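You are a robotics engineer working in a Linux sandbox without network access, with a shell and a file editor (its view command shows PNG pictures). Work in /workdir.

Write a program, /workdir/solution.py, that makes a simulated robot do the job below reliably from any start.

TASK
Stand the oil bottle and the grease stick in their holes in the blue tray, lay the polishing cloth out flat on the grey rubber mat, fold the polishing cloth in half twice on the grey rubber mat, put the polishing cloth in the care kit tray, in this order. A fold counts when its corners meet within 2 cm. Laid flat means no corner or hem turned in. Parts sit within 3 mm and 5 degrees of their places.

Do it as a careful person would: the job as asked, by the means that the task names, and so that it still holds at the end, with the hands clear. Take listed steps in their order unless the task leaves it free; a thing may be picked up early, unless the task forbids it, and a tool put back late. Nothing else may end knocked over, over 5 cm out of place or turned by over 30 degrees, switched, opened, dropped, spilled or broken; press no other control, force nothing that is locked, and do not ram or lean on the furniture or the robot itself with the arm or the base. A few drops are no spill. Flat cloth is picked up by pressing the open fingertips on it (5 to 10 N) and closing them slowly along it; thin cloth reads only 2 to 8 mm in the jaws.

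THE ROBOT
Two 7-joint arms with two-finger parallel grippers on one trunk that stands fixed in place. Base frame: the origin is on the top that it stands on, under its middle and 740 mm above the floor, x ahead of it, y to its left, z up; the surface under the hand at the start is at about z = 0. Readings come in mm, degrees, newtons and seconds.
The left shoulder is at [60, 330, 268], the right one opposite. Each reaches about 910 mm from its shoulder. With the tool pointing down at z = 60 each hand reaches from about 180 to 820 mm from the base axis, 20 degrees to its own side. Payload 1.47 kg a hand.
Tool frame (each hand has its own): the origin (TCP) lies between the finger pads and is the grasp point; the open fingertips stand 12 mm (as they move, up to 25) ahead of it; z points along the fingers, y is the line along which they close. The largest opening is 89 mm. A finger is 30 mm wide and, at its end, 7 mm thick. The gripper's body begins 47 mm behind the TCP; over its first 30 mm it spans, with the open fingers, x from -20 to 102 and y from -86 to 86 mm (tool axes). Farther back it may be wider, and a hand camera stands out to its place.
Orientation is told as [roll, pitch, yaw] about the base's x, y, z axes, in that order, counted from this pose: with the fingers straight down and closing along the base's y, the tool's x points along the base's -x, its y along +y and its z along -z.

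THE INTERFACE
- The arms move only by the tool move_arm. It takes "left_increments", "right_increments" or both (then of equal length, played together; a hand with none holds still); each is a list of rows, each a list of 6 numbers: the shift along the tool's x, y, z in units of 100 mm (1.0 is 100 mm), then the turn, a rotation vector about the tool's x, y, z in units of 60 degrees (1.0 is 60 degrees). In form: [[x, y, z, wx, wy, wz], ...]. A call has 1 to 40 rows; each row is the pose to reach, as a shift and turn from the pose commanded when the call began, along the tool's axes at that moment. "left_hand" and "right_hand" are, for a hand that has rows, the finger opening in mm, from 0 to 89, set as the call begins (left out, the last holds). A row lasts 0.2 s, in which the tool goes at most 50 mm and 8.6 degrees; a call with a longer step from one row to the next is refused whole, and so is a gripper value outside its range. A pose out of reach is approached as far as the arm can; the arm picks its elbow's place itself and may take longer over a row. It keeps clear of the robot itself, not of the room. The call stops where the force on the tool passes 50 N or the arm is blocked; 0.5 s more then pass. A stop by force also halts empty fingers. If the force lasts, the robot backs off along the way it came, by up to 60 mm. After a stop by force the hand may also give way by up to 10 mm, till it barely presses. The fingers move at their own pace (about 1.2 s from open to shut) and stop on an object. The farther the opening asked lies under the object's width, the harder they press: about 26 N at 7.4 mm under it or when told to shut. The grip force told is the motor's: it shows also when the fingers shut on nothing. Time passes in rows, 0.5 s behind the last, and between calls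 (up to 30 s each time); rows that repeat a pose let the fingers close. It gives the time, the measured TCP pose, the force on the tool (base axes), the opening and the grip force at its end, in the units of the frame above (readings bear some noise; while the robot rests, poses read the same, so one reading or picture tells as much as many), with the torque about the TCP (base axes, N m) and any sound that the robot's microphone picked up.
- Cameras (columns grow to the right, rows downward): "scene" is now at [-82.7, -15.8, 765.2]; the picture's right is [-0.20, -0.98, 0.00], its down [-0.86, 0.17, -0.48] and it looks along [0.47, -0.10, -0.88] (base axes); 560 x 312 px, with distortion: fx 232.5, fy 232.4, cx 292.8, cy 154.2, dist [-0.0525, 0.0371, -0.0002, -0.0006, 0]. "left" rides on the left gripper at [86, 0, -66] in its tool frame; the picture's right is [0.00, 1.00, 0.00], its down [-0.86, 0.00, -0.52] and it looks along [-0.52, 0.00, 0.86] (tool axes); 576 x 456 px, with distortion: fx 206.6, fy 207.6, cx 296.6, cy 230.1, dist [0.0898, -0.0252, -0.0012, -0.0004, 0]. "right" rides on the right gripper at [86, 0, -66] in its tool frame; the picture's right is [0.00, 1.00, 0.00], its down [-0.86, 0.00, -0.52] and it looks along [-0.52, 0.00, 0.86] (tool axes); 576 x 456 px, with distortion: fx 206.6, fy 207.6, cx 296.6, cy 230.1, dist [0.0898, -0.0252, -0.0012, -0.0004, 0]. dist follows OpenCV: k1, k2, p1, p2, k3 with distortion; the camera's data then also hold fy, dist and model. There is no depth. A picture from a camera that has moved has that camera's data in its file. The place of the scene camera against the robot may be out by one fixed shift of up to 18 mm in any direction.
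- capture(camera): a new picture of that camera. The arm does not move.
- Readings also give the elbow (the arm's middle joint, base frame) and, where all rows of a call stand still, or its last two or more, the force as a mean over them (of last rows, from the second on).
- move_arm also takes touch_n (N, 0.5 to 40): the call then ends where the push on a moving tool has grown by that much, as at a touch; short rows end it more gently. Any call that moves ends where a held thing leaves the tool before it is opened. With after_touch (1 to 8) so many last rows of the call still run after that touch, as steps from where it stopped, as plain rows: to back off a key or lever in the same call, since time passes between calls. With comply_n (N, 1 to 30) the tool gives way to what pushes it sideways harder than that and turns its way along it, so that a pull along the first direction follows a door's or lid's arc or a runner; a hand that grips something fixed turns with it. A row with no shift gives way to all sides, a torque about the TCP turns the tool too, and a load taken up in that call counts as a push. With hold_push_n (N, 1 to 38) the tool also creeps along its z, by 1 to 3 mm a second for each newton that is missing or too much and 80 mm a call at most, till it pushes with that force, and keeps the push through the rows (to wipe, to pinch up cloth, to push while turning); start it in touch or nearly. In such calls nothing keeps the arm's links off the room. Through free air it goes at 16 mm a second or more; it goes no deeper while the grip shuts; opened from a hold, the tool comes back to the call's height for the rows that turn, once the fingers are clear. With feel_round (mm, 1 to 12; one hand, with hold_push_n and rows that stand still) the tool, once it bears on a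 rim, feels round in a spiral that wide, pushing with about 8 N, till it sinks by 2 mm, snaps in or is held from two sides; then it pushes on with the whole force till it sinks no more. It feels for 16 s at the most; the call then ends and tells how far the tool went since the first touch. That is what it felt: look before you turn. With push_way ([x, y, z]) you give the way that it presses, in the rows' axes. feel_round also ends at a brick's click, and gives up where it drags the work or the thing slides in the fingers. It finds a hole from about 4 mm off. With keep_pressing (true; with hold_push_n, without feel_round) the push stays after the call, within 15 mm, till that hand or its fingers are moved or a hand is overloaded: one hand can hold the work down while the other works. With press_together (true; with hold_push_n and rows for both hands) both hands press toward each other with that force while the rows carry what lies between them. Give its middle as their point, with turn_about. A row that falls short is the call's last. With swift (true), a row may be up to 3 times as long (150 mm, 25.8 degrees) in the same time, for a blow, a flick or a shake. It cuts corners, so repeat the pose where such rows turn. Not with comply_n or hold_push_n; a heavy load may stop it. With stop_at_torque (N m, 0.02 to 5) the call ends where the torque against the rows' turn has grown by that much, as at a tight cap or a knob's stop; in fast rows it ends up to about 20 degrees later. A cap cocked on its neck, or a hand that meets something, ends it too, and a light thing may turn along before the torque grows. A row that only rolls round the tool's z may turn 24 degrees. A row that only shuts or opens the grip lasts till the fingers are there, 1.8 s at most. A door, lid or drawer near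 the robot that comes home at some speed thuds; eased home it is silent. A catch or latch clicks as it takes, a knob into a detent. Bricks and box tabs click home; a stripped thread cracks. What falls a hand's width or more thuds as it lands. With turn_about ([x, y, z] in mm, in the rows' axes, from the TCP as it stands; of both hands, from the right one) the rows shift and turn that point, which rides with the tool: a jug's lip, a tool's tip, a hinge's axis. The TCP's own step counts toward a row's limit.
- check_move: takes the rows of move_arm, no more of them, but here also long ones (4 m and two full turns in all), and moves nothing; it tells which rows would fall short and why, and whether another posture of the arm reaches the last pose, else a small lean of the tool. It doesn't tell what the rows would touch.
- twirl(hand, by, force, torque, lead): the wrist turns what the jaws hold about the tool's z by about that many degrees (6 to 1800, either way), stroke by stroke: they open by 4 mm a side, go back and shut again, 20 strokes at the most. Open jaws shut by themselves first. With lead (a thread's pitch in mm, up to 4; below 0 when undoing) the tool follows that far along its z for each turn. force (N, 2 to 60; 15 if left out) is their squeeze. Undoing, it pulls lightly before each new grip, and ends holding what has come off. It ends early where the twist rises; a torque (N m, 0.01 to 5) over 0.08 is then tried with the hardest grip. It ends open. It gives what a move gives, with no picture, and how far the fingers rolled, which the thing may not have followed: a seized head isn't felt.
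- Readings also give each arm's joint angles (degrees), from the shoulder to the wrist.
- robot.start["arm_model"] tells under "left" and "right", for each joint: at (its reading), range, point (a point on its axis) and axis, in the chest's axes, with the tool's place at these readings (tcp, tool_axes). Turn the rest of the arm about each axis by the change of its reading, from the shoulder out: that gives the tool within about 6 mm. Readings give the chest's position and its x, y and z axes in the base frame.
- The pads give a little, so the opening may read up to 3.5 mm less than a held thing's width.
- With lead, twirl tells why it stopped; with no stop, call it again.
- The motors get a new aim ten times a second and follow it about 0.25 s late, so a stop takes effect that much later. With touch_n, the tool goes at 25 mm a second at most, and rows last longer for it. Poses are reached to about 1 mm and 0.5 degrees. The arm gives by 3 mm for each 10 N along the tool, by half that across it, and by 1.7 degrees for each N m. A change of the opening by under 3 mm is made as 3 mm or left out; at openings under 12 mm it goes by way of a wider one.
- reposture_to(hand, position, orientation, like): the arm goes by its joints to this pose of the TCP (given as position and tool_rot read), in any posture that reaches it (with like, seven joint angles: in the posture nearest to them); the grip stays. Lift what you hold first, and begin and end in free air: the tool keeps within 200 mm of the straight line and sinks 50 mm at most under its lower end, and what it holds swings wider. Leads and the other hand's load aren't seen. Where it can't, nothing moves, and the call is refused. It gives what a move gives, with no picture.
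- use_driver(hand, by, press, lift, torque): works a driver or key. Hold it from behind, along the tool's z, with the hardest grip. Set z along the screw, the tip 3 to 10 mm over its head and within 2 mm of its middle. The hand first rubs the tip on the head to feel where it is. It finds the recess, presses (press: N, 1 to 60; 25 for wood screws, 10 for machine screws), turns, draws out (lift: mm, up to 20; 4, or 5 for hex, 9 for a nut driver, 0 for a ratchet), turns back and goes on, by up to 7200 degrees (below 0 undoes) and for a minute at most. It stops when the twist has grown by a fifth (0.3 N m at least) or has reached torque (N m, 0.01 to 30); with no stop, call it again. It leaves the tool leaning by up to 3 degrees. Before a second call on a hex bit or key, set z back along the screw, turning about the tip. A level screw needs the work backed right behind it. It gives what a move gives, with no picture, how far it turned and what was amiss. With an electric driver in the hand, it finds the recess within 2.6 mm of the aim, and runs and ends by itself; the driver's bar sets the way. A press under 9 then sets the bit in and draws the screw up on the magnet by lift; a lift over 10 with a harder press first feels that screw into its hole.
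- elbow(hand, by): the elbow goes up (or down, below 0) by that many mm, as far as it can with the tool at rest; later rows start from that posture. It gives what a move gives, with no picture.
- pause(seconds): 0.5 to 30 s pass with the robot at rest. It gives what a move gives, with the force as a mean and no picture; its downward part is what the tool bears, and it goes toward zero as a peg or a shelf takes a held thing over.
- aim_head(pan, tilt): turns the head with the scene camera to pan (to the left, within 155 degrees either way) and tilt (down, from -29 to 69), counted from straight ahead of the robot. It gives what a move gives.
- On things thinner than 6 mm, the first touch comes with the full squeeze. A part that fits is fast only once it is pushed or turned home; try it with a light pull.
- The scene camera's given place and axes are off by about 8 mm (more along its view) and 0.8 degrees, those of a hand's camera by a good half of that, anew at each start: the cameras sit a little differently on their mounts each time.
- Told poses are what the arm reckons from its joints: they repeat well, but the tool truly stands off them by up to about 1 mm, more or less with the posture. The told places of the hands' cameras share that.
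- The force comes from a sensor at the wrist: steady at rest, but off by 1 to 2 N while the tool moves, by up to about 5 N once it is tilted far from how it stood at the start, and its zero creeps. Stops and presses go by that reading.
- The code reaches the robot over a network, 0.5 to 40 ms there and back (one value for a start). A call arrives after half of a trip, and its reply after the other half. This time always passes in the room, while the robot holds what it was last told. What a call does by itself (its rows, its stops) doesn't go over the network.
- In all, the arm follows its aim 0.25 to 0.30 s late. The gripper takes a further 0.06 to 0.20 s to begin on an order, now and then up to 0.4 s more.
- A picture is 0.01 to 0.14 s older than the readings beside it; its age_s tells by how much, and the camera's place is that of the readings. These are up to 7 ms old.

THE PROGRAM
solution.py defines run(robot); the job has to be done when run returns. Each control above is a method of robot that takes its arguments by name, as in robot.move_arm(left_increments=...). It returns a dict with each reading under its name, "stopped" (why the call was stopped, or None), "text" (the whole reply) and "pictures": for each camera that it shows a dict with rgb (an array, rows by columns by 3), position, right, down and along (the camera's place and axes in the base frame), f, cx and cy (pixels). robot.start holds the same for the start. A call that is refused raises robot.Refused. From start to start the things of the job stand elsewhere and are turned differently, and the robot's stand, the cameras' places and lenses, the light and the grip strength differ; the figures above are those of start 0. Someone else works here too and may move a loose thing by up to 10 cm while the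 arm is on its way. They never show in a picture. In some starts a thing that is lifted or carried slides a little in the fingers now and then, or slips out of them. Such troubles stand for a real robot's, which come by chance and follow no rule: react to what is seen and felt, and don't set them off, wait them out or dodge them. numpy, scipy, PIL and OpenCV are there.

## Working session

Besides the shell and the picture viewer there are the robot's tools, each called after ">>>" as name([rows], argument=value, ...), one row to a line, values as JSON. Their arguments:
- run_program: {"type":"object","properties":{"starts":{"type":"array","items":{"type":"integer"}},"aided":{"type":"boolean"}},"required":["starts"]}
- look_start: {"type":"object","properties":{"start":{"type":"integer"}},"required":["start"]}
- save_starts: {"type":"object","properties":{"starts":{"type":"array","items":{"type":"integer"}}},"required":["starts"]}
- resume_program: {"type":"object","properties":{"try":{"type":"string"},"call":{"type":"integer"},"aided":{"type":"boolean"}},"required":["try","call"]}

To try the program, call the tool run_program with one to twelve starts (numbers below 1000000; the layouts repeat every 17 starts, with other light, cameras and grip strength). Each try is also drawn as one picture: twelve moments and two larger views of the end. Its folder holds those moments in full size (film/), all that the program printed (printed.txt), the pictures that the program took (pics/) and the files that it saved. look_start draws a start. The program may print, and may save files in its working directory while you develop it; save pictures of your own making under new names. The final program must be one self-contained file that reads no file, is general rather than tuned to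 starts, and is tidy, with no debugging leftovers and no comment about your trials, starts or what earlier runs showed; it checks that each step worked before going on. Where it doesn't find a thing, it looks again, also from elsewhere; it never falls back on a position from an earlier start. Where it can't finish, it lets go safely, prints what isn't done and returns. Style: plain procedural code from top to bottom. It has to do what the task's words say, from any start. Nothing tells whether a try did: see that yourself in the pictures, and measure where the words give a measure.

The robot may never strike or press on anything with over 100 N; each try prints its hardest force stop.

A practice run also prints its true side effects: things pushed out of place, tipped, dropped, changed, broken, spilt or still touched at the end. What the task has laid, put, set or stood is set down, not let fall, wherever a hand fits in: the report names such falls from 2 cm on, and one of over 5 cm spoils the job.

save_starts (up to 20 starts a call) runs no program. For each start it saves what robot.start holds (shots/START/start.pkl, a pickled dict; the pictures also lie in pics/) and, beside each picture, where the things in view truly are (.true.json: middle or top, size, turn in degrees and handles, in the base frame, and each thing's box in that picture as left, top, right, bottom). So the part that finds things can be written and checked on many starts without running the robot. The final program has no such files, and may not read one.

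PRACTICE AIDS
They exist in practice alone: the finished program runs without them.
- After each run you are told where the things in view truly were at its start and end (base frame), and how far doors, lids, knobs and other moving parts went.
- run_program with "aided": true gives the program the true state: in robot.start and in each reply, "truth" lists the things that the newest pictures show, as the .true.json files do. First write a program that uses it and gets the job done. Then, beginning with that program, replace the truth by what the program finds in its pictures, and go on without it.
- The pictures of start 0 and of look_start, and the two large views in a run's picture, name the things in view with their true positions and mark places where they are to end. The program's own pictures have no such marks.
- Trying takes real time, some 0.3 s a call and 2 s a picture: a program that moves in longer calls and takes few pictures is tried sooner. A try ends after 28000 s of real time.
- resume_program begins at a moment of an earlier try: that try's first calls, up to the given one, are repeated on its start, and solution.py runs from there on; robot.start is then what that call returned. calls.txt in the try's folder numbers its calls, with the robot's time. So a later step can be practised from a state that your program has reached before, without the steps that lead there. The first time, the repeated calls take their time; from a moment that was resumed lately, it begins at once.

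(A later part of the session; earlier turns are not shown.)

```bash
cd /workdir && cat src/p3_cloth.py
```

```text
# ---------------------------------------------------------------- pinching and carrying cloth

def fingertips(hand):
    p, R = pose_of(hand)
    return p + TIP * R[:, 2]


def yaw_now(hand):
    return yaw_and_lean(hand, *pose_of(hand))[0]


def tips_ahead(gap):
    return np.interp(gap, (0, 25, 40, 55, 70, 89), (24.6, 25.3, 24.4, 22.1, 18.8, 12.3))


def load_of(hand):
    """The force in N and the torque in N mm on a hand, in its tool's axes."""
    return np.array([reading(hand, "contact_force"), np.multiply(reading(hand, "torque"), 1000)]) @ pose_of(hand)[1]


def evening_roll(hand):
    """The roll that makes the two fingertips of a pressing hand bear alike. One that bears little slides over cloth."""
    force, torque = load_of(hand) - G["unloaded"][hand]
    gap = reading(hand, "finger_gap")
    moment = torque[0] + tips_ahead(gap) * force[1]
    return moment * (0.0012 + 0.8 / (gap / 2 + 3.5) ** 2)


def work_pressed(paths, gap=None, most=0.3):
    """Go on pressing, and take each hand from the first of its poses through the others."""
    rolls = {hand: turn((np.clip(evening_roll(hand), -most, most), 0, 0)) for hand in paths}
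    play({hand: [(p, R @ rolls[hand]) for p, R in poses[1:]] for hand, poses in paths.items()}, gap,
         {hand: poses[0] for hand, poses in paths.items()}, hold_push_n=PUSH)


def press_on(hands):
    """From just above the cloth, press on it with both fingertips of each hand."""
    G["unloaded"] = {hand: load_of(hand) for hand in hands}
    stay(hands, 6, hold_push_n=PUSH)
    for _ in range(3):
        if max(abs(evening_roll(hand)) for hand in hands) < 0.25:
            break
        work_pressed({hand: [pose_of(hand)] * 3 for hand in hands}, most=0.8)


def jaws_pose(hand, grip, depth, gap, z, stack=0):
    """Fingers astride a corner, with their tips at height z and the inner one a depth inside it, whatever the gap.

    The outer finger is held lower by the stack under the inner one, unless it still has the mat's edge to climb.
    """
    corner, inward, yaw = grip
    climbs = ground_height(corner + (depth - gap - 3) * inward) < ground_height(corner + depth * inward)
    tilt = leaning(inward, np.degrees(np.arctan2(-1 if climbs else stack, max(gap, 12) + 7)))
    pitched = (tilt @ tool(yaw) @ turn((0, pitch, 0)) for pitch in sorted(range(-32, 33, 4), key=abs))
    R = min(pitched, key=lambda R: overreach(hand, at(corner + depth / 2 * inward, MAT_Z + TIP), R))
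    return at(corner + (depth - max(gap, 3) / 2) * inward, z) - tips_ahead(gap) * R[:, 2], R


def press_and_slide(grips, depth, gaps, push, above, stack=0):
    """Come down on the cloth, and work the outer finger through these gaps while the inner one keeps its place."""
    move({hand: [jaws_pose(hand, grip, depth, gaps[0], ground_height(grip[0] + depth * grip[1]) + above + rise, stack)
                 for rise in (45, 16, 0)] for hand, grip in grips.items()}, step=25)
    stay(grips, 3 + int(above / 3), hold_push_n=push)
    for before, gap in itertools.pairwise(gaps):
        z = {hand: fingertips(hand)[2] + TIP - tips_ahead(before) for hand in grips}
        play({hand: [jaws_pose(hand, grip, depth, opening, z[hand], stack) for opening in ((before + gap) / 2, gap)]
              for hand, grip in grips.items()}, gap, hold_push_n=push)


def pinch(grips, layers, heaped=False):
    """Take cloth at each hand's (corner, inward, yaw), after a close look at the corner."""
    depth, push = PINCHES[layers]
    gap = depth + 12
    travel({hand: jaws_pose(hand, grip, depth, gap, 90) for hand, grip in grips.items()}, grip=gap, rest=1, exact=False)
    for hand, (corner, inward, yaw) in grips.items():
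        picture = capture(hand)
        seen = None if heaped else tip_near(picture, corner, inward, 25)
        grips[hand] = (corner if seen is None else seen, inward, yaw)
        inside, outside = colour(picture, "yellow", at(grips[hand][0] + np.outer((depth - 8, -25), inward), MAT_Z))
        if inside < 0.5 or outside > 0.5:
            raise RuntimeError("the cloth is no longer where it was")
    press_and_slide(grips, depth, (gap, 38, 25, 14, 0), push, 20 if heaped else 6 + layers * LAYER, layers * LAYER)
    for hand, (_, inward, yaw) in grips.items():
        G["holding"][hand], G["inward"][hand] = 1.0, bearing(inward) - yaw
    check_hold()


def smooth(grips, inside, gaps=(40, 52, 64, 74)):
    """Press the outer finger on the cloth, this far inside its edge, and draw it outward."""
    depth = inside + gaps[0]
    travel({hand: jaws_pose(hand, grip, depth, gaps[0], 58) for hand, grip in grips.items()}, grip=gaps[0], rest=1, exact=False)
    press_and_slide(grips, depth, gaps, 8, 10)
    move({hand: [shifted(hand, 60 * UP)] for hand in grips})


def grip_now(hand, layers):
    """The corner that a hand holds, as it will lie when it is flat again."""
    inward = way(yaw_now(hand) + G["inward"][hand])
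    return fingertips(hand)[:2] - (PINCHES[layers][0] - 1.5) * inward, inward, yaw_now(hand)


def set_free(hands, layers, gaps=(40, 52, 64, 74)):
    """Let the held corners spring open, and smooth them down."""
    grips = {hand: grip_now(hand, layers) for hand in hands}
    release(hands, 45)
    smooth(grips, 24, gaps)


def poses_along(hand, tips, yaws):
    """Poses for the fingertips' way on from where they are; the wrist stops short of its travel's ends."""
    turns = [wrist_turn(hand, p, yaw) for p, yaw in zip([fingertips(hand), *tips], [yaw_now(hand), *yaws])]
    turns = np.clip(np.unwrap(turns, period=360)[1:], 10, 350)
    return [tip_pose(hand, tip, azimuth(hand, tip) + SIDE[hand] * turned) for tip, turned in zip(tips, turns)]


def way_along(profile, origin, body):
    return [at(origin + s * body, MAT_Z + z) for s, z in profile]


def hem_between(left, right):
    """A line between the hands: its middle, the bearing that it faces and its width."""
    return (left + right) / 2, wrap(bearing(left - right) - 90), length((left - right)[:2])


def hem_ends(hand, middles, facings, width):
    return [middle + at(SIDE[hand] * width / 2 * way(facing + 90), 0) for middle, facing in zip(middles, facings)]


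def hem_cost(middles, facing, width):
    """How awkward it is to carry a hem through these places; the arms must not come to cross."""
    ends = {hand: hem_ends(hand, middles, [facing] * len(middles), width) for hand in HANDS}
    cost = (facing / 15) ** 2 + 3 * max(abs(facing) - 60, 0)
    for hand in HANDS:
        strains = [strain(hand, tip) for tip in ends[hand]]
        cost += max(strains) + strains[-1] + 2 * max(10 - beyond_tray(ends[hand]).min(), 0)
    return cost


def carry_hem(middles, facing=None, width=None, step=30, **options):
    """Carry what both hands hold through these places. It turns and widens on the way to the first."""
    start, facing_now, width_now = hem_between(*map(fingertips, HANDS))
    turned = 0 if facing is None else wrap(facing - facing_now)
    shares = np.linspace(0, 1, int(abs(turned) / 15) + 2)[1:]
    middles = [start + share * (middles[0] - start) for share in shares] + list(middles[1:])
    turns = turned * np.r_[shares, np.ones(len(middles) - len(shares))]
    ends = {hand: hem_ends(hand, middles, facing_now + turns, width or width_now) for hand in HANDS}
    return move({hand: poses_along(hand, ends[hand], yaw_now(hand) + turns) for hand in HANDS}, step=step, **options)


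def plan_hem(ends, slant, middles, facing):
    """The cost and the grips of taking a hem by its corners and carrying it through these places.

    The cloth's body lies to the left of the way from the first end to the second.
    """
    body = way(bearing(ends[1] - ends[0]) + 90)
    corners = dict(zip(HANDS, sorted(ends, key=lambda end: -end[1])))
    middle, facing_now, width = hem_between(*corners.values())
    width -= 80 * way(slant)[1]
    cost = hem_cost([at(middle + 30 * body, MAT_Z)], facing_now, width) + abs(facing - facing_now) / 10
    grips = {}
    for hand, corner in corners.items():
        outward = SIDE[hand] * way(facing_now + 90)
        inward, yaw = way(slant) @ [body, -outward], bearing(way(slant) @ [-outward, -body])
        tips = [at(corner + 30 * inward, MAT_Z), *hem_ends(hand, middles, [facing] * len(middles), width)]
        yaws = yaw + np.r_[0, np.full(len(middles), facing - facing_now)]
        # The cameras go on the outside where they can; between hands that are close they have no room.
        costs = [yaw_cost(hand, tips, yaws), yaw_cost(hand, tips, yaws + 180) + 20 + 5 * max(250 - width, 0)]
        grips[hand] = (corner, inward, yaw + 180 * np.argmin(costs))
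        pitch = np.degrees(length(jaws_pose(hand, grips[hand], 42, 54, MAT_Z)[1][:2, 2]))
        cost += min(costs) + strain(hand, tips[0]) + 4 * pitch
    return cost + hem_cost(middles, facing, width), grips


def side_of(ends):
    """Whether the cloth's body lies ahead of this hem (1) or behind it (-1)."""
    return 1 if ends[0][1] > ends[1][1] else -1


def lift_hem(body, height, slack):
    """Peel the cloth off the table, rising toward its body so as not to drag it."""
    middle, _, width = hem_between(*map(fingertips, HANDS))
    carry_hem(way_along([(10, 30), (50, 130), (110, height)], middle[:2], body), width=width - slack, step=40)


def stretch(side=None):
    """Draw the hands apart, in front of the robot, until the cloth between them is taut. Gives their distance.

    With the side that the cloth's body lies on, each hand first turns to suit a corner of a hem.
    """
    middle = at(np.mean([G["shoulder"][hand] for hand in HANDS], 0)[:2] + (340, 0), 340)
    carry_hem([middle], 0, rest=2)
    if side:
        move({hand: poses_along(hand, [fingertips(hand)], [bearing((side, -SIDE[hand])) - G["inward"][hand]]) for hand in HANDS})
    if not carry_hem([middle], 0, 470, step=5, touch_n=3):
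        raise RuntimeError("the cloth did not come taut")
    check_hold()
    return hem_between(*map(fingertips, HANDS))[2] - 8


# ---------------------------------------------------------------- laying the cloth out flat

def off_table(points):
    spots = at(points, 0)
    table = colour(G["survey"], "green", spots) + colour(G["survey"], "yellow", spots) > 0.5
    return np.where(table | (beyond_mat(points) < 0), 0, 60) + np.maximum(70 - beyond_tray(points), 0)


def pinch_edge(picture, outline):
    """Take the cloth by its edge, best a hand's width along a hem from a flat corner. Gives the hand that has it."""
    inward, unlikely = inward_of(outline, 20), np.full(len(outline), 40.0)
    for tip, sign, run in itertools.product(tips_of(picture, outline), (1, -1), range(80, 130)):
        k = (tip["index"] + sign * run) % len(outline)
        unlikely[k] = min(unlikely[k], tip["fault"] + 3 * max(run - length(outline[k] - tip["place"]), 0) + abs(run - 105) / 5)
    unlikely += np.abs(bends(outline)) / 5 + G["dice"].uniform(0, 6, len(outline))

    def grip(hand, k, slant):
        closing = way(bearing(inward[k]) + slant)
        return outline[k], closing, best_yaw(hand, [at(outline[k], 0)], [bearing(closing) + 90])

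    def cost(choice):
        hand, k, _ = choice
        tip = at(outline[k] + 30 * inward[k], MAT_Z)
        return (unlikely[k] + 1.5 * strain(hand, tip) + yaw_cost(hand, [tip], [grip(*choice)[2]])
                + off_table(outline[[k]] - 15 * inward[k])[0] / 2 - 4 * SIDE[hand])
    choice = min(itertools.product(HANDS, range(0, len(outline), 10), (-28, 28)), key=cost)
    pinch({choice[0]: grip(*choice)}, 1, heaped=True)
    return choice[0]


def drag_out(hand):
    """Let the cloth hang from one hand and trail it out, so that a corner comes to lie at its far end."""
    def cost(choice):
        end, body = choice[0], way(SIDE[hand] * choice[1])
        tails = end + np.outer((0, 250, 350, 450), body)
        return (sum(strain(hand, tip) for tip in way_along(DRAG[::3], end, body)) + off_table(tails).sum()
                + sum(strain(OTHER[hand], at(tail, MAT_Z)) for tail in tails[1:])
                + abs(choice[1] + 90) / 5 + length(tails[2] - G["mat"][0]) / 20)
    end, angle = min(itertools.product(grid(G["mat"][0], 240, 40).reshape(-1, 2), range(-135, -44, 15)), key=cost)
    body = way(SIDE[hand] * angle)
    tips = [at(fingertips(hand), 300)] + way_along(DRAG, end, body)
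    move({hand: [tip_pose(hand, tips[0], yaw_now(hand))]
          + [tip_pose(hand, tip, azimuth(hand, tip) + SIDE[hand] * 150) for tip in tips[1:]]}, step=35)
    return end + 300 * body


def pinch_tip(hand, near, score):
    """Look at the cloth about a place, and take the tip that scores best."""
    picture, outline = look_at_cloth(hand, near, 240)
    tips = [] if outline is None else tips_of(picture, outline)
    if not tips:
        raise RuntimeError("no corner of the cloth was seen")
    best = max(tips, key=lambda tip: score(tip["place"]) - min(tip["fault"], 30))
    corner, inward = best["place"], best["inward"]
    pinch({hand: (corner, inward, best_yaw(hand, [at(corner, 0)], [bearing(inward) + 90]))}, 1)
    return inward


def trail_out(width):
    """Lay what hangs between the hands toward the robot, with its lowest tip on the mat."""
    def cost(choice):
        end, facing = choice
        lowest = end + np.outer((200, 310), way(facing))
        return (hem_cost(way_along(TRAIL[::3], end, way(facing)), facing, width)
                + off_table(lowest).sum() + np.clip(beyond_mat(lowest) + 40, 0, 60).sum() / 3
                + sum(strain(hand, at(lowest[1], MAT_Z)) for hand in HANDS))
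    end, facing = min(itertools.product(grid(G["mat"][0], 240, 40).reshape(-1, 2), range(-60, 61, 20)), key=cost)
    carry_hem(way_along(TRAIL, end, way(facing)), facing, width)
    return end, way(facing)


def plan_lay(side):
    """The cost, way and facing of the best lay on the mat, with the body ahead of the hem (1) or behind it (-1)."""
    middle, angle = G["mat"]
    plans = []
    for facing, shift, lay in itertools.product(wrap(angle + np.arange(0, 360, 90)), (-25, 0, 25), LAYS):
        end = middle + shift * way(angle) - side * (CLOTH / 2 - 25) * way(facing)
        middles = way_along(lay, end, side * way(facing))
        plans.append((hem_cost(middles[::3], facing, 290) + abs(shift) / 6 - lay[0][0] / 4, middles, facing))
    return min(plans, key=lambda plan: plan[0])


def lay_flat(side, width):
    _, middles, facing = plan_lay(side)
    carry_hem(middles[:1], facing, width, rest=3)
    carry_hem(middles[1:], facing, width)
    G["cloth"], G["creased"] = G["mat"][0], middles[-1][:2]
    set_free(HANDS, 1)


def shake_out(picture, outline):
    """From any heap, get to two neighbouring corners: what hangs lowest is a corner."""
    older = pinch_edge(picture, outline)
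    G["cloth"] = None
    tail = drag_out(older)
    pinch_tip(OTHER[older], tail, lambda tip: length(tip - fingertips(older)[:2]))
    lift_hem(np.zeros(2), 320, 30)
    width = stretch()
    for _ in range(3):
        end, body = trail_out(width)
        kept = fingertips(OTHER[older])[:2]
        release([older], 50)
        inward = pinch_tip(older, end + 170 * body, lambda tip: (tip - end) @ body - max(270 - length(tip - kept), 0))
        facing = hem_between(*map(fingertips, HANDS))[1]
        side = np.sign(inward @ way(facing))
        lift_hem(side * way(facing), 320, 30)
        width = stretch(side)
        if 245 < width < 320:
            break
        older = OTHER[older]
    lay_flat(side, width)


def plan_relay(picture, outline):
    """The grips and the side of the best hem that lies whole and flat, or None."""
    plans = []
    for a, b in itertools.permutations(tips_of(picture, outline), 2):
        ends = np.array([a["place"], b["place"]])
        edge = np.roll(outline, -a["index"], 0)[:(b["index"] - a["index"]) % len(outline)]
        crooked = np.abs(local(edge, ends[0], bearing(ends[1] - ends[0]))[:, 1]).max()
        short = abs(length(ends[1] - ends[0]) - CLOTH)
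        if short < 35 and crooked < 25 and max(a["fault"], b["fault"]) < 22:
            side = side_of(ends)
            _, middles, facing = plan_lay(side)
            cost, grips = plan_hem(ends, 45, middles[::3], facing)
            plans.append((cost / 4 + short + crooked + a["fault"] + b["fault"], grips, side))
    return min(plans, key=lambda plan: plan[0])[1:] if plans else None


def corners_of(picture, outline):
    """The four tips at the corners of the cloth's box, or None."""
    tips = tips_of(picture, outline)
    found = [min(tips, key=lambda tip: length(tip["place"] - corner), default=None) for corner in box_of(outline)]
    whole = tips and all(length(tip["place"] - corner) < 40 for tip, corner in zip(found, box_of(outline)))
    return found if whole else None


def sides_of(corners):
    return length(np.roll(corners, -1, 0) - corners)


def flat_report(picture, outline):
    tips = corners_of(picture, outline)
    if tips is None:
        return None
    corners = np.array([tip["place"] for tip in tips])
    return area(outline) / CLOTH ** 2, sides_of(corners), np.array([tip["fault"] for tip in tips]), beyond_mat(outline).max()


def lies_flat(picture, outline):
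    report = flat_report(picture, outline)
    return report is not None and report[0] > 0.96 and report[1].min() > 315 and report[2].max() < 12 and report[3] < 0


def smooth_corners(tips):
    """Smooth out the corners that are a little bent."""
    for tip in tips:
        hand, spot = nearer_hand(tip["place"]), at(tip["place"], MAT_Z)
        if tip["fault"] > 10 and strain(hand, spot) < 25:
            smooth({hand: (tip["place"], tip["inward"], best_yaw(hand, [spot], [bearing(tip["inward"]) + 90]))}, 24)


def lay_again(grips, side):
    pinch(grips, 1)
    lift_hem(side * way(hem_between(*map(fingertips, HANDS))[1]), 320, 5)
    lay_flat(side, stretch())


def flatten():
    picture, outline = find_cloth()
    for _ in range(8):
        if area(outline) > 0.9 * CLOTH ** 2 and not lies_flat(picture, outline):
            smooth_corners(corners_of(picture, outline) or [])
            picture, outline = find_cloth()
        if lies_flat(picture, outline):
            G["folds"] = 0
            return
        plan = area(outline) > 0.6 * CLOTH ** 2 and plan_relay(picture, outline)
        if plan:
            lay_again(*plan)
        else:
            shake_out(picture, outline)
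        picture, outline = find_cloth()
    raise RuntimeError("the cloth would not lie flat")
```

```bash
cd /workdir && cat src/p4_fold.py src/p5_run.py; cat dev/nlib.py
```

```text
# ---------------------------------------------------------------- lifting the cloth by a fold line
# The fingers pinch up a ridge at each end of the line. Both halves then hang from it and are trailed down together.

def ridge_pose(grip, gap, z):
    """Fingers astride a fold line, with the outer edges of their tips at its end. A pitch lifts the inner edges."""
    end, inward, pitch, flip = grip
    tilt = leaning(inward, pitch)
    R = tilt @ tool(bearing(inward) + flip)
    return at(end, z + 30 * max(-way(pitch)[1], 0)) + 15 * tilt @ at(inward, 0) - tips_ahead(gap) * R[:, 2], R


def stations_of(middle, turned, end, body, roll, profile):
    """The places and turns of a held fold line's middle, from the pinch to the end of the lay."""
    places = way_along(profile, end, body)
    top = at(middle, places[0][2])
    stations = [(at(middle, MAT_Z), np.eye(3)), (top, np.eye(3))]
    stations += [(top + share * (places[0] - top), turn(share * turned * UP)) for share in (0.33, 0.67)]
    return stations + [(place, leaning(body, roll) @ turn(turned * UP)) for place in places]


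def course_of(pose, stations):
    return [(place + T @ (pose[0] - stations[0][0]), T @ pose[1]) for place, T in stations]


def course_cost(hand, course):
    """How far poses are out of reach, or too near the last joint's ends or what the hand must not touch."""
    tips = [p + TIP * R[:, 2] for p, R in course]
    yaws = [bearing(-R[:, 0]) for _, R in course]
    return 3 * max(overreach(hand, *pose, 20) for pose in course) + max(nearness(hand, tip) for tip in tips) + yaw_cost(hand, tips, yaws)


def arms_crowding(poses):
    """By how much one hand's wrist comes too near the other arm, seen from above."""
    wrists = {hand: (p - 247 * R[:, 2])[:2] for hand, (p, R) in poses.items()}
    arms = {hand: np.linspace(G["shoulder"][hand][:2], wrists[hand], 12) for hand in HANDS}
    return max(190 - min(length(arms[hand] - wrists[OTHER[hand]]).min() for hand in HANDS), 0)


def ridge_grips(ends, pitches, flips, stations=None):
    """The cost and the grips of the best way to pinch a fold line's ends and take it through these stations."""
    grips, courses, total = {}, {}, 0
    for hand, end in ends.items():
        options = []
        for pitch, flip in itertools.product(pitches, flips):
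            grip = (end, unit(ends[OTHER[hand]] - end), pitch, flip)
            pose = ridge_pose(grip, 0, MAT_Z)
            course = course_of(pose, stations) if stations else [pose]
            options.append((course_cost(hand, course) + abs(pitch) + flip / 10, grip, course))
        cost, grips[hand], courses[hand] = min(options, key=lambda option: option[0])
        total += cost
    return total + max(arms_crowding(dict(zip(courses, poses))) for poses in zip(*courses.values())), grips


def plan_fold(lines, layers):
    """The best grips on one of these fold lines, and the stations of a lay that leaves the cloth well on the mat."""
    pitches, flips, rolls = RIDGES[layers]
    choices = [dict(zip(HANDS, ends)) for line in lines for ends in (line, line[::-1])]
    choices = sorted(choices, key=lambda ends: ridge_grips(ends, pitches, flips)[0])[:len(lines)]
    plans = []
    for facing, side, middle in itertools.product(range(-90, 91, 15), (1, -1), grid(G["mat"][0], 60, 60).reshape(-1, 2)):
        body, across = side * way(facing), way(facing + 90)
        margin = -beyond_mat([middle + (a * body + b * across * 2 / layers) * CLOTH / 4 for a in (-1, 1) for b in (-1, 1)]).max()
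        cost = 2 * max(25 - margin, 0) + length(middle - G["mat"][0]) / 20
        if layers == 1:
            cost += min(ridge_grips({hand: middle + a * SIDE[hand] * CLOTH / 4 * body for hand in HANDS}, *RIDGES[2][:2])[0] for a in (-1, 1))
        for ends, roll in itertools.product(choices * int(margin > 4 and cost < 150), rolls):
            centre, facing_now, _ = hem_between(*ends.values())
            stations = stations_of(centre, wrap(facing - facing_now), middle - (CLOTH / 4 - 25) * body, body, roll, FOLD_LAY)
            awkward, grips = ridge_grips(ends, pitches, flips, stations)
            awkward += 3 * max(30 - beyond_tray([stations[4][0][:2] + a * across * CLOTH / 2 / layers for a in (-1, 1)]).min(), 0)
            plans.append((cost + awkward + abs(wrap(facing - facing_now)) / 10 - roll / 2, grips, stations, middle, body))
    return min(plans, key=lambda plan: plan[0])[1:]


def hover_over(grips, gap):
    """Bring the hands over their grips from outside, so that they cannot meet on the way."""
    travel({hand: ridge_pose((grip[0] - 40 * grip[1], *grip[1:]), gap, 110) for hand, grip in grips.items()}, grip=gap, exact=False)
    move({hand: [ridge_pose(grip, gap, 42)] for hand, grip in grips.items()}, rest=1)


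def hem_ahead(hand, grip, gap):
    """How far inward from a grip the cloth begins, on the worse of the two fingers' sides."""
    end, inward = grip[:2]
    steps = np.arange(-30, 30, 0.25)
    asides = np.outer((-1, 1), (gap / 2 - 7, gap / 2 + 14))[..., None, None] * way(bearing(inward) + 90)
    yellow = colour(capture(hand), "yellow", at(end + steps[:, None] * inward + asides, MAT_Z + LAYER)) > 0.5
    if yellow[..., 0].any() or not yellow.any(-1).all():
        raise RuntimeError("the cloth is no longer where it was")
    return steps[yellow.argmax(-1)].mean(1).max()


def slid(grip, by, pitch=None):
    end, inward, own_pitch, flip = grip
    return end + by * inward, inward, own_pitch if pitch is None else pitch, flip


def press_down(grips, gap):
    move({hand: [ridge_pose(grip, gap, z) for z in (22, 10)] for hand, grip in grips.items()}, step=15, rest=2)
    press_on(grips)


def shift_pressed(grips, goals, gaps, shares):
    """While the fingers press on the cloth, take them from one set of grips and one gap to another."""
    paths = {}
    for hand, grip in grips.items():
        by, pitch = (goals[hand][0] - grip[0]) @ grip[1], goals[hand][2] - grip[2]
        paths[hand] = [ridge_pose(slid(grip, share * by, grip[2] + share * pitch), gaps[0] + share * (gaps[1] - gaps[0]), 0)
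                       for share in (0, *shares)]
    work_pressed(paths, gaps[1] if gaps[1] != gaps[0] else None)
    return goals


def bare_lower_hem(grips, hand, gap):
    """Draw the upper hem back with flat fingertips, and rock them over onto the hem below.

    Fingers that close on the upper layer alone only drag it over the lower one.
    """
    pitch = grips[hand][2]
    grips = {**grips, hand: slid(grips[hand], hem_ahead(hand, grips[hand], gap) - 6, 0)}
    press_down(grips, gap)
    grips = shift_pressed(grips, {**grips, hand: slid(grips[hand], 10)}, (gap, gap), (0.3, 0.6, 1, 1))
    more = hem_ahead(hand, grips[hand], gap) + 3
    if more > 14:
        raise RuntimeError("the hems do not lie together")
    grips = shift_pressed(grips, {**grips, hand: slid(grips[hand], more)}, (gap, gap), (0.5, 1))
    return shift_pressed(grips, {**grips, hand: slid(grips[hand], 0, pitch)}, (gap, gap), (0.3, 0.6, 1, 1, 1))


def lay_down(poses, stations):
    """Take what the hands hold through a lay's stations, let it go and draw the fingers out."""
    courses = {hand: course_of(pose, stations) for hand, pose in poses.items()}
    move({hand: course[1:5] for hand, course in courses.items()}, step=30, rest=2)
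    move({hand: course[5:] for hand, course in courses.items()}, step=25, rest=1)
    release(poses, 36)
    move({hand: [shifted(hand, -50 * pose_of(hand)[1][:, 2])] for hand in poses})


def lying_as(size):
    """The box round the cloth, and its outline. It has to lie on the mat as a rectangle of this size."""
    _, outline = find_cloth()
    box = box_of(outline)
    wrong = np.sort(sides_of(box)) - np.repeat(size, 2)
    print("@ lying", np.round(wrong), area(outline) / area(box))
    if np.abs(wrong).max() > 18 or area(outline) < 0.88 * area(box):
        G["folds"] = None
        raise RuntimeError("the cloth does not lie as it should")
    return box, outline


def edge_middle(box, outline, direction):
    """The middle of the cloth's side that faces a direction, and the way inward from it."""
    middles = (box + np.roll(box, -1, 0)) / 2
    middle = middles[np.argmax(middles @ direction)]
    inward = unit(box.mean(0) - middle)
    depth, aside = local(outline, middle, bearing(inward)).T
    return middle + np.median(depth[(np.abs(aside) < 35) & (depth < 50)]) * inward, inward


def fold(layers):
    """Fold the cloth in half, from one layer or from two."""
    box, outline = lying_as((CLOTH / layers, CLOTH))
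    directions = [unit(box[1] - box[0]), unit(box[2] - box[1])] if layers == 1 else [G["body"]]
    lines = [[edge_middle(box, outline, a * direction)[0] for a in (1, -1)] for direction in directions]
    grips, stations, middle, body = plan_fold(lines, layers)
    hover_over(grips, RIDGE_GAPS[0])
    if layers == 1:
        grips = {hand: slid(grip, hem_ahead(hand, grip, RIDGE_GAPS[0]) + 7) for hand, grip in grips.items()}
        press_down(grips, RIDGE_GAPS[0])
    else:
        loose = max(HANDS, key=lambda hand: grips[hand][0] @ G["body"])
        grips = bare_lower_hem({**grips, OTHER[loose]: slid(grips[OTHER[loose]], 2)}, loose, RIDGE_GAPS[0])
    G["folds"] = None
    for gaps in itertools.pairwise(RIDGE_GAPS):
        shift_pressed(grips, grips, gaps, (0.5, 1))
    G["holding"].update(dict.fromkeys(HANDS, 1.0))
    check_hold()
    lay_down({hand: ridge_pose(grip, 0, MAT_Z) for hand, grip in grips.items()}, stations)
    G["cloth"], G["body"], G["folds"] = middle, body, layers


# ---------------------------------------------------------------- putting the cloth in the tray

def stow_cloth():
    """Take the folded cloth by the middle of its last fold, and trail it into the bay."""
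    find_tray()
    edge, inward = edge_middle(*lying_as((CLOTH / 2, CLOTH / 2)), -G["body"])
    middle, angle = G["tray"]
    bay = middle + BAY_OFFSET * way(angle)
    plans = []
    for facing, flip, roll in itertools.product(angle + np.arange(0, 360, 90), (90, 270), (0, 10, 20, 30)):
        grip = (edge, inward, bearing(inward) + flip)
        pose = jaws_pose("left", grip, 30, 0, MAT_Z + 4 * LAYER)
        stations = stations_of(edge + 28 * inward, wrap(facing - bearing(inward)), bay - 62 * way(facing), way(facing), roll, BAY_LAY)
        plans.append((course_cost("left", course_of(pose, stations)) + abs(wrap(facing - bearing(inward))) / 10 - roll / 3, grip, pose, stations))
    _, grip, pose, stations = min(plans, key=lambda plan: plan[0])
    travel({"left": jaws_pose("left", grip, 30, 46, 70)}, grip=46, rest=1, exact=False)
    G["folds"] = None
    press_and_slide({"left": grip}, 30, (46, 32, 18, 0), 6, 6 + 4 * LAYER, 4 * LAYER)
    G["holding"]["left"] = 1.0
    check_hold()
    lay_down({"left": pose}, stations)
    G["cloth"] = bay


# ---------------------------------------------------------------- the job

def begin(robot):
    cameras = HANDS + ("scene",)
    G.update({"robot": robot, "reading": robot.start, "holding": {}, "stowed": {}, "tray": None, "hole end": None,
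              "cloth": None, "inward": {}, "folds": None, "creased": np.zeros(2), "dice": np.random.default_rng(0),
              "mount": {c: np.zeros(6) for c in cameras}, "gain": {c: np.ones(3) for c in cameras},
              "shoulder": {h: np.add(robot.start["chest position"], robot.start["arm_model"][h]["point"][1]) for h in HANDS}})


def see_to_cloth():
    """Go on from as many folds as the cloth is known to have."""
    if G["folds"] is None:
        flatten()
    if G["folds"] == 0:
        fold(1)
    if G["folds"] == 1:
        fold(2)
    stow_cloth()


def worked(tries, step, *arguments):
    for _ in range(tries):
        try:
            step(*arguments)
            return True
        except RuntimeError as trouble:
            print("Trouble:", trouble)
            let_go()
    return False


def run(robot):
    begin(robot)
    steps = [("finding the mat", 3, find_mat), *(("standing the %s in its hole" % name, 6, stow_part, name) for name in PARTS),
             ("flattening, folding and stowing the cloth", 8, see_to_cloth)]
    for k, (_, *step) in enumerate(steps):
        if not worked(*step):
            print("Not done:", "; ".join(step[0] for step in steps[k:]))
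            break
    worked(2, travel, {})
def pairs():
    c = true_corners(); return "pairs " + " ".join("%.0f" % v for v in sorted(length(c[i] - c[j]) for i in range(4) for j in range(i))[:6])
def rel():
    return " ".join("(%4.0f %4.0f z%2.0f)" % (*local(p[:2], *FRAME), p[2]) for p in true_corners()[ORDER]) + " top %d" % D["truth"]["polishing cloth"]["top_z"]
def try_ridge(k, gaps=RIDGE_GAPS, inset=7, pitch=0, pics=False, off=(0, 0), lay=False):
    global FRAME, ORDER
    c = true_corners()[:, :2]
    ends = sorted([(c[k] + c[k + 1]) / 2, (c[k + 2] + c[(k + 3) % 4]) / 2], key=lambda p: -p[1])
    centre, facing, _ = hem_between(*ends); FRAME = (centre, facing)
    l = local(c, *FRAME); ORDER = np.argsort(-2 * np.sign(l[:, 1]) - np.sign(l[:, 0]))
    ends = [e + o * way(facing) for e, o in zip(ends, off)]
    grips = ridge_grips(dict(zip(HANDS, ends)), (pitch,), (0, 180))[1]
    print("line", k, gaps, inset, pitch, [g[3] for g in grips.values()], rel())
    hover_over(grips, gaps[0])
    grips = {h: slid(g, inset) for h, g in grips.items()}
    press_down(grips, gaps[0]); print("down", shares())
    for pair in itertools.pairwise(gaps):
        shift_pressed(grips, grips, pair, (0.5, 1))
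        print("@ %2d" % pair[1] if pair[1] == 0 else pair[1], rel(), shares())
        if pics and pair[1] < 30: capture("left"); capture("right")
    poses = {h: pose_of(h) for h in HANDS}
    move({h: [shifted(h, 30 * UP)] for h in HANDS}, step=30)
    if pics: capture("left"); capture("right")
    move({h: [shifted(h, 150 * UP)] for h in HANDS}, step=30, rest=2)
    c = np.c_[local(true_corners(), *FRAME), true_corners()[:, 2]][ORDER]
    print("@ hang", rel(), "dz,dy", np.round((c[0] - c[1])[[2, 1]]), np.round((c[2] - c[3])[[2, 1]]), [reading(h, "finger_gap") for h in HANDS])
def loads(): return " ".join("%s T%.3f Fy%.1f Fz%.1f r%.2f g%.1f" % (h[0], (pose_of(h)[1].T @ reading(h, "torque"))[0], *(pose_of(h)[1].T @ reading(h, "contact_force"))[1:], np.degrees(pose_of(h)[1][2, 1]), reading(h, "finger_gap")) for h in HANDS)
def shares():
    out = []
    for h in HANDS:
        f, t = load_of(h) - G["unloaded"][h]; g = reading(h, "finger_gap")
        out.append("%s %+.2f N%.0f y%+.1f" % (h[0], (t[0] + tips_ahead(g) * f[1]) / (-f[2] * (g / 2 + 3.5)), -f[2], f[1]))
    return " ".join(out)
def spread(body):
    c = true_corners(); l = local(c, c[:, :2].mean(0), bearing(body))
    return " ".join("(%3.0f %3.0f z%2.0f)" % (*p, z) for p, z in zip(l, c[:, 2])) + " top %d " % D["truth"]["polishing cloth"]["top_z"] + pairs()
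def try_second(pitches=(20, 20), m0=6, over=3, spine_in=2, gaps=RIDGE_GAPS, pics=False, slack=2, lay=None, roll=0, off=0):
    global FRAME, ORDER
    picture = prepared(D["pic"], "left"); outline = cloth_outline(picture, G["cloth"], 420); box = box_of(outline)
    ends = {h: edge_middle(box, outline, a * G["body"])[0] for h, a in zip(HANDS, (1, -1))}
    centre, facing, _ = hem_between(*ends.values()); FRAME = (centre, facing); ORDER = np.arange(4)
    ends["right"] = ends["right"] + off * way(facing)
    grips = {h: (ends[h], unit(ends[OTHER[h]] - ends[h]), p, 0) for h, p in zip(HANDS, pitches)}
    hover_over(grips, gaps[0]); gap = gaps[0]
    grips = {"right": slid(grips["right"], spine_in), "left": slid(grips["left"], hem_ahead("left", grips["left"], gap) - m0, 0)}
    press_down(grips, gap)
    grips = shift_pressed(grips, {**grips, "left": slid(grips["left"], m0 + over + 1)}, (gap, gap), (0.3, 0.6, 1, 1))
    more = hem_ahead("left", grips["left"], gap) + over
    grips = shift_pressed(grips, {**grips, "left": slid(grips["left"], more)}, (gap, gap), (0.5, 1))
    grips = shift_pressed(grips, {**grips, "left": slid(grips["left"], 0, pitches[0])}, (gap, gap), (0.3, 0.6, 1, 1, 1))
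    print("rocked", rel())
    if pics: capture("left"); capture("right")
    for pair in itertools.pairwise(gaps):
        shift_pressed(grips, grips, pair, (0.5, 1)); print(pair[1], rel(), shares())
        if pics: capture("left"); capture("right")
    poses = {h: (pose_of(h)[0] + at(slack / 2 * grips[h][1], 0), ridge_pose(grips[h], 0, 0)[1]) for h in HANDS}
    move({h: [(p + 175 * UP, R)] for h, (p, R) in poses.items()}, step=30, rest=2)
    if pics: capture("left"); capture("right")
    print("@ hang", spread(way(facing)), [reading(h, "finger_gap") for h in HANDS], np.round(reading("left", "contact_force")))
    if lay:
        body = -way(facing) if roll <= 0 else way(facing); stations = stations_of(centre, 0, centre - (57 if roll <= 0 else 10) * body, body, abs(roll), lay)
        lay_down(poses, stations); print("@ laid", spread(body)); G["cloth"], G["body"], G["folds"] = centre + (0 if roll <= 0 else 47) * body, body, 2
        find_cloth()
```

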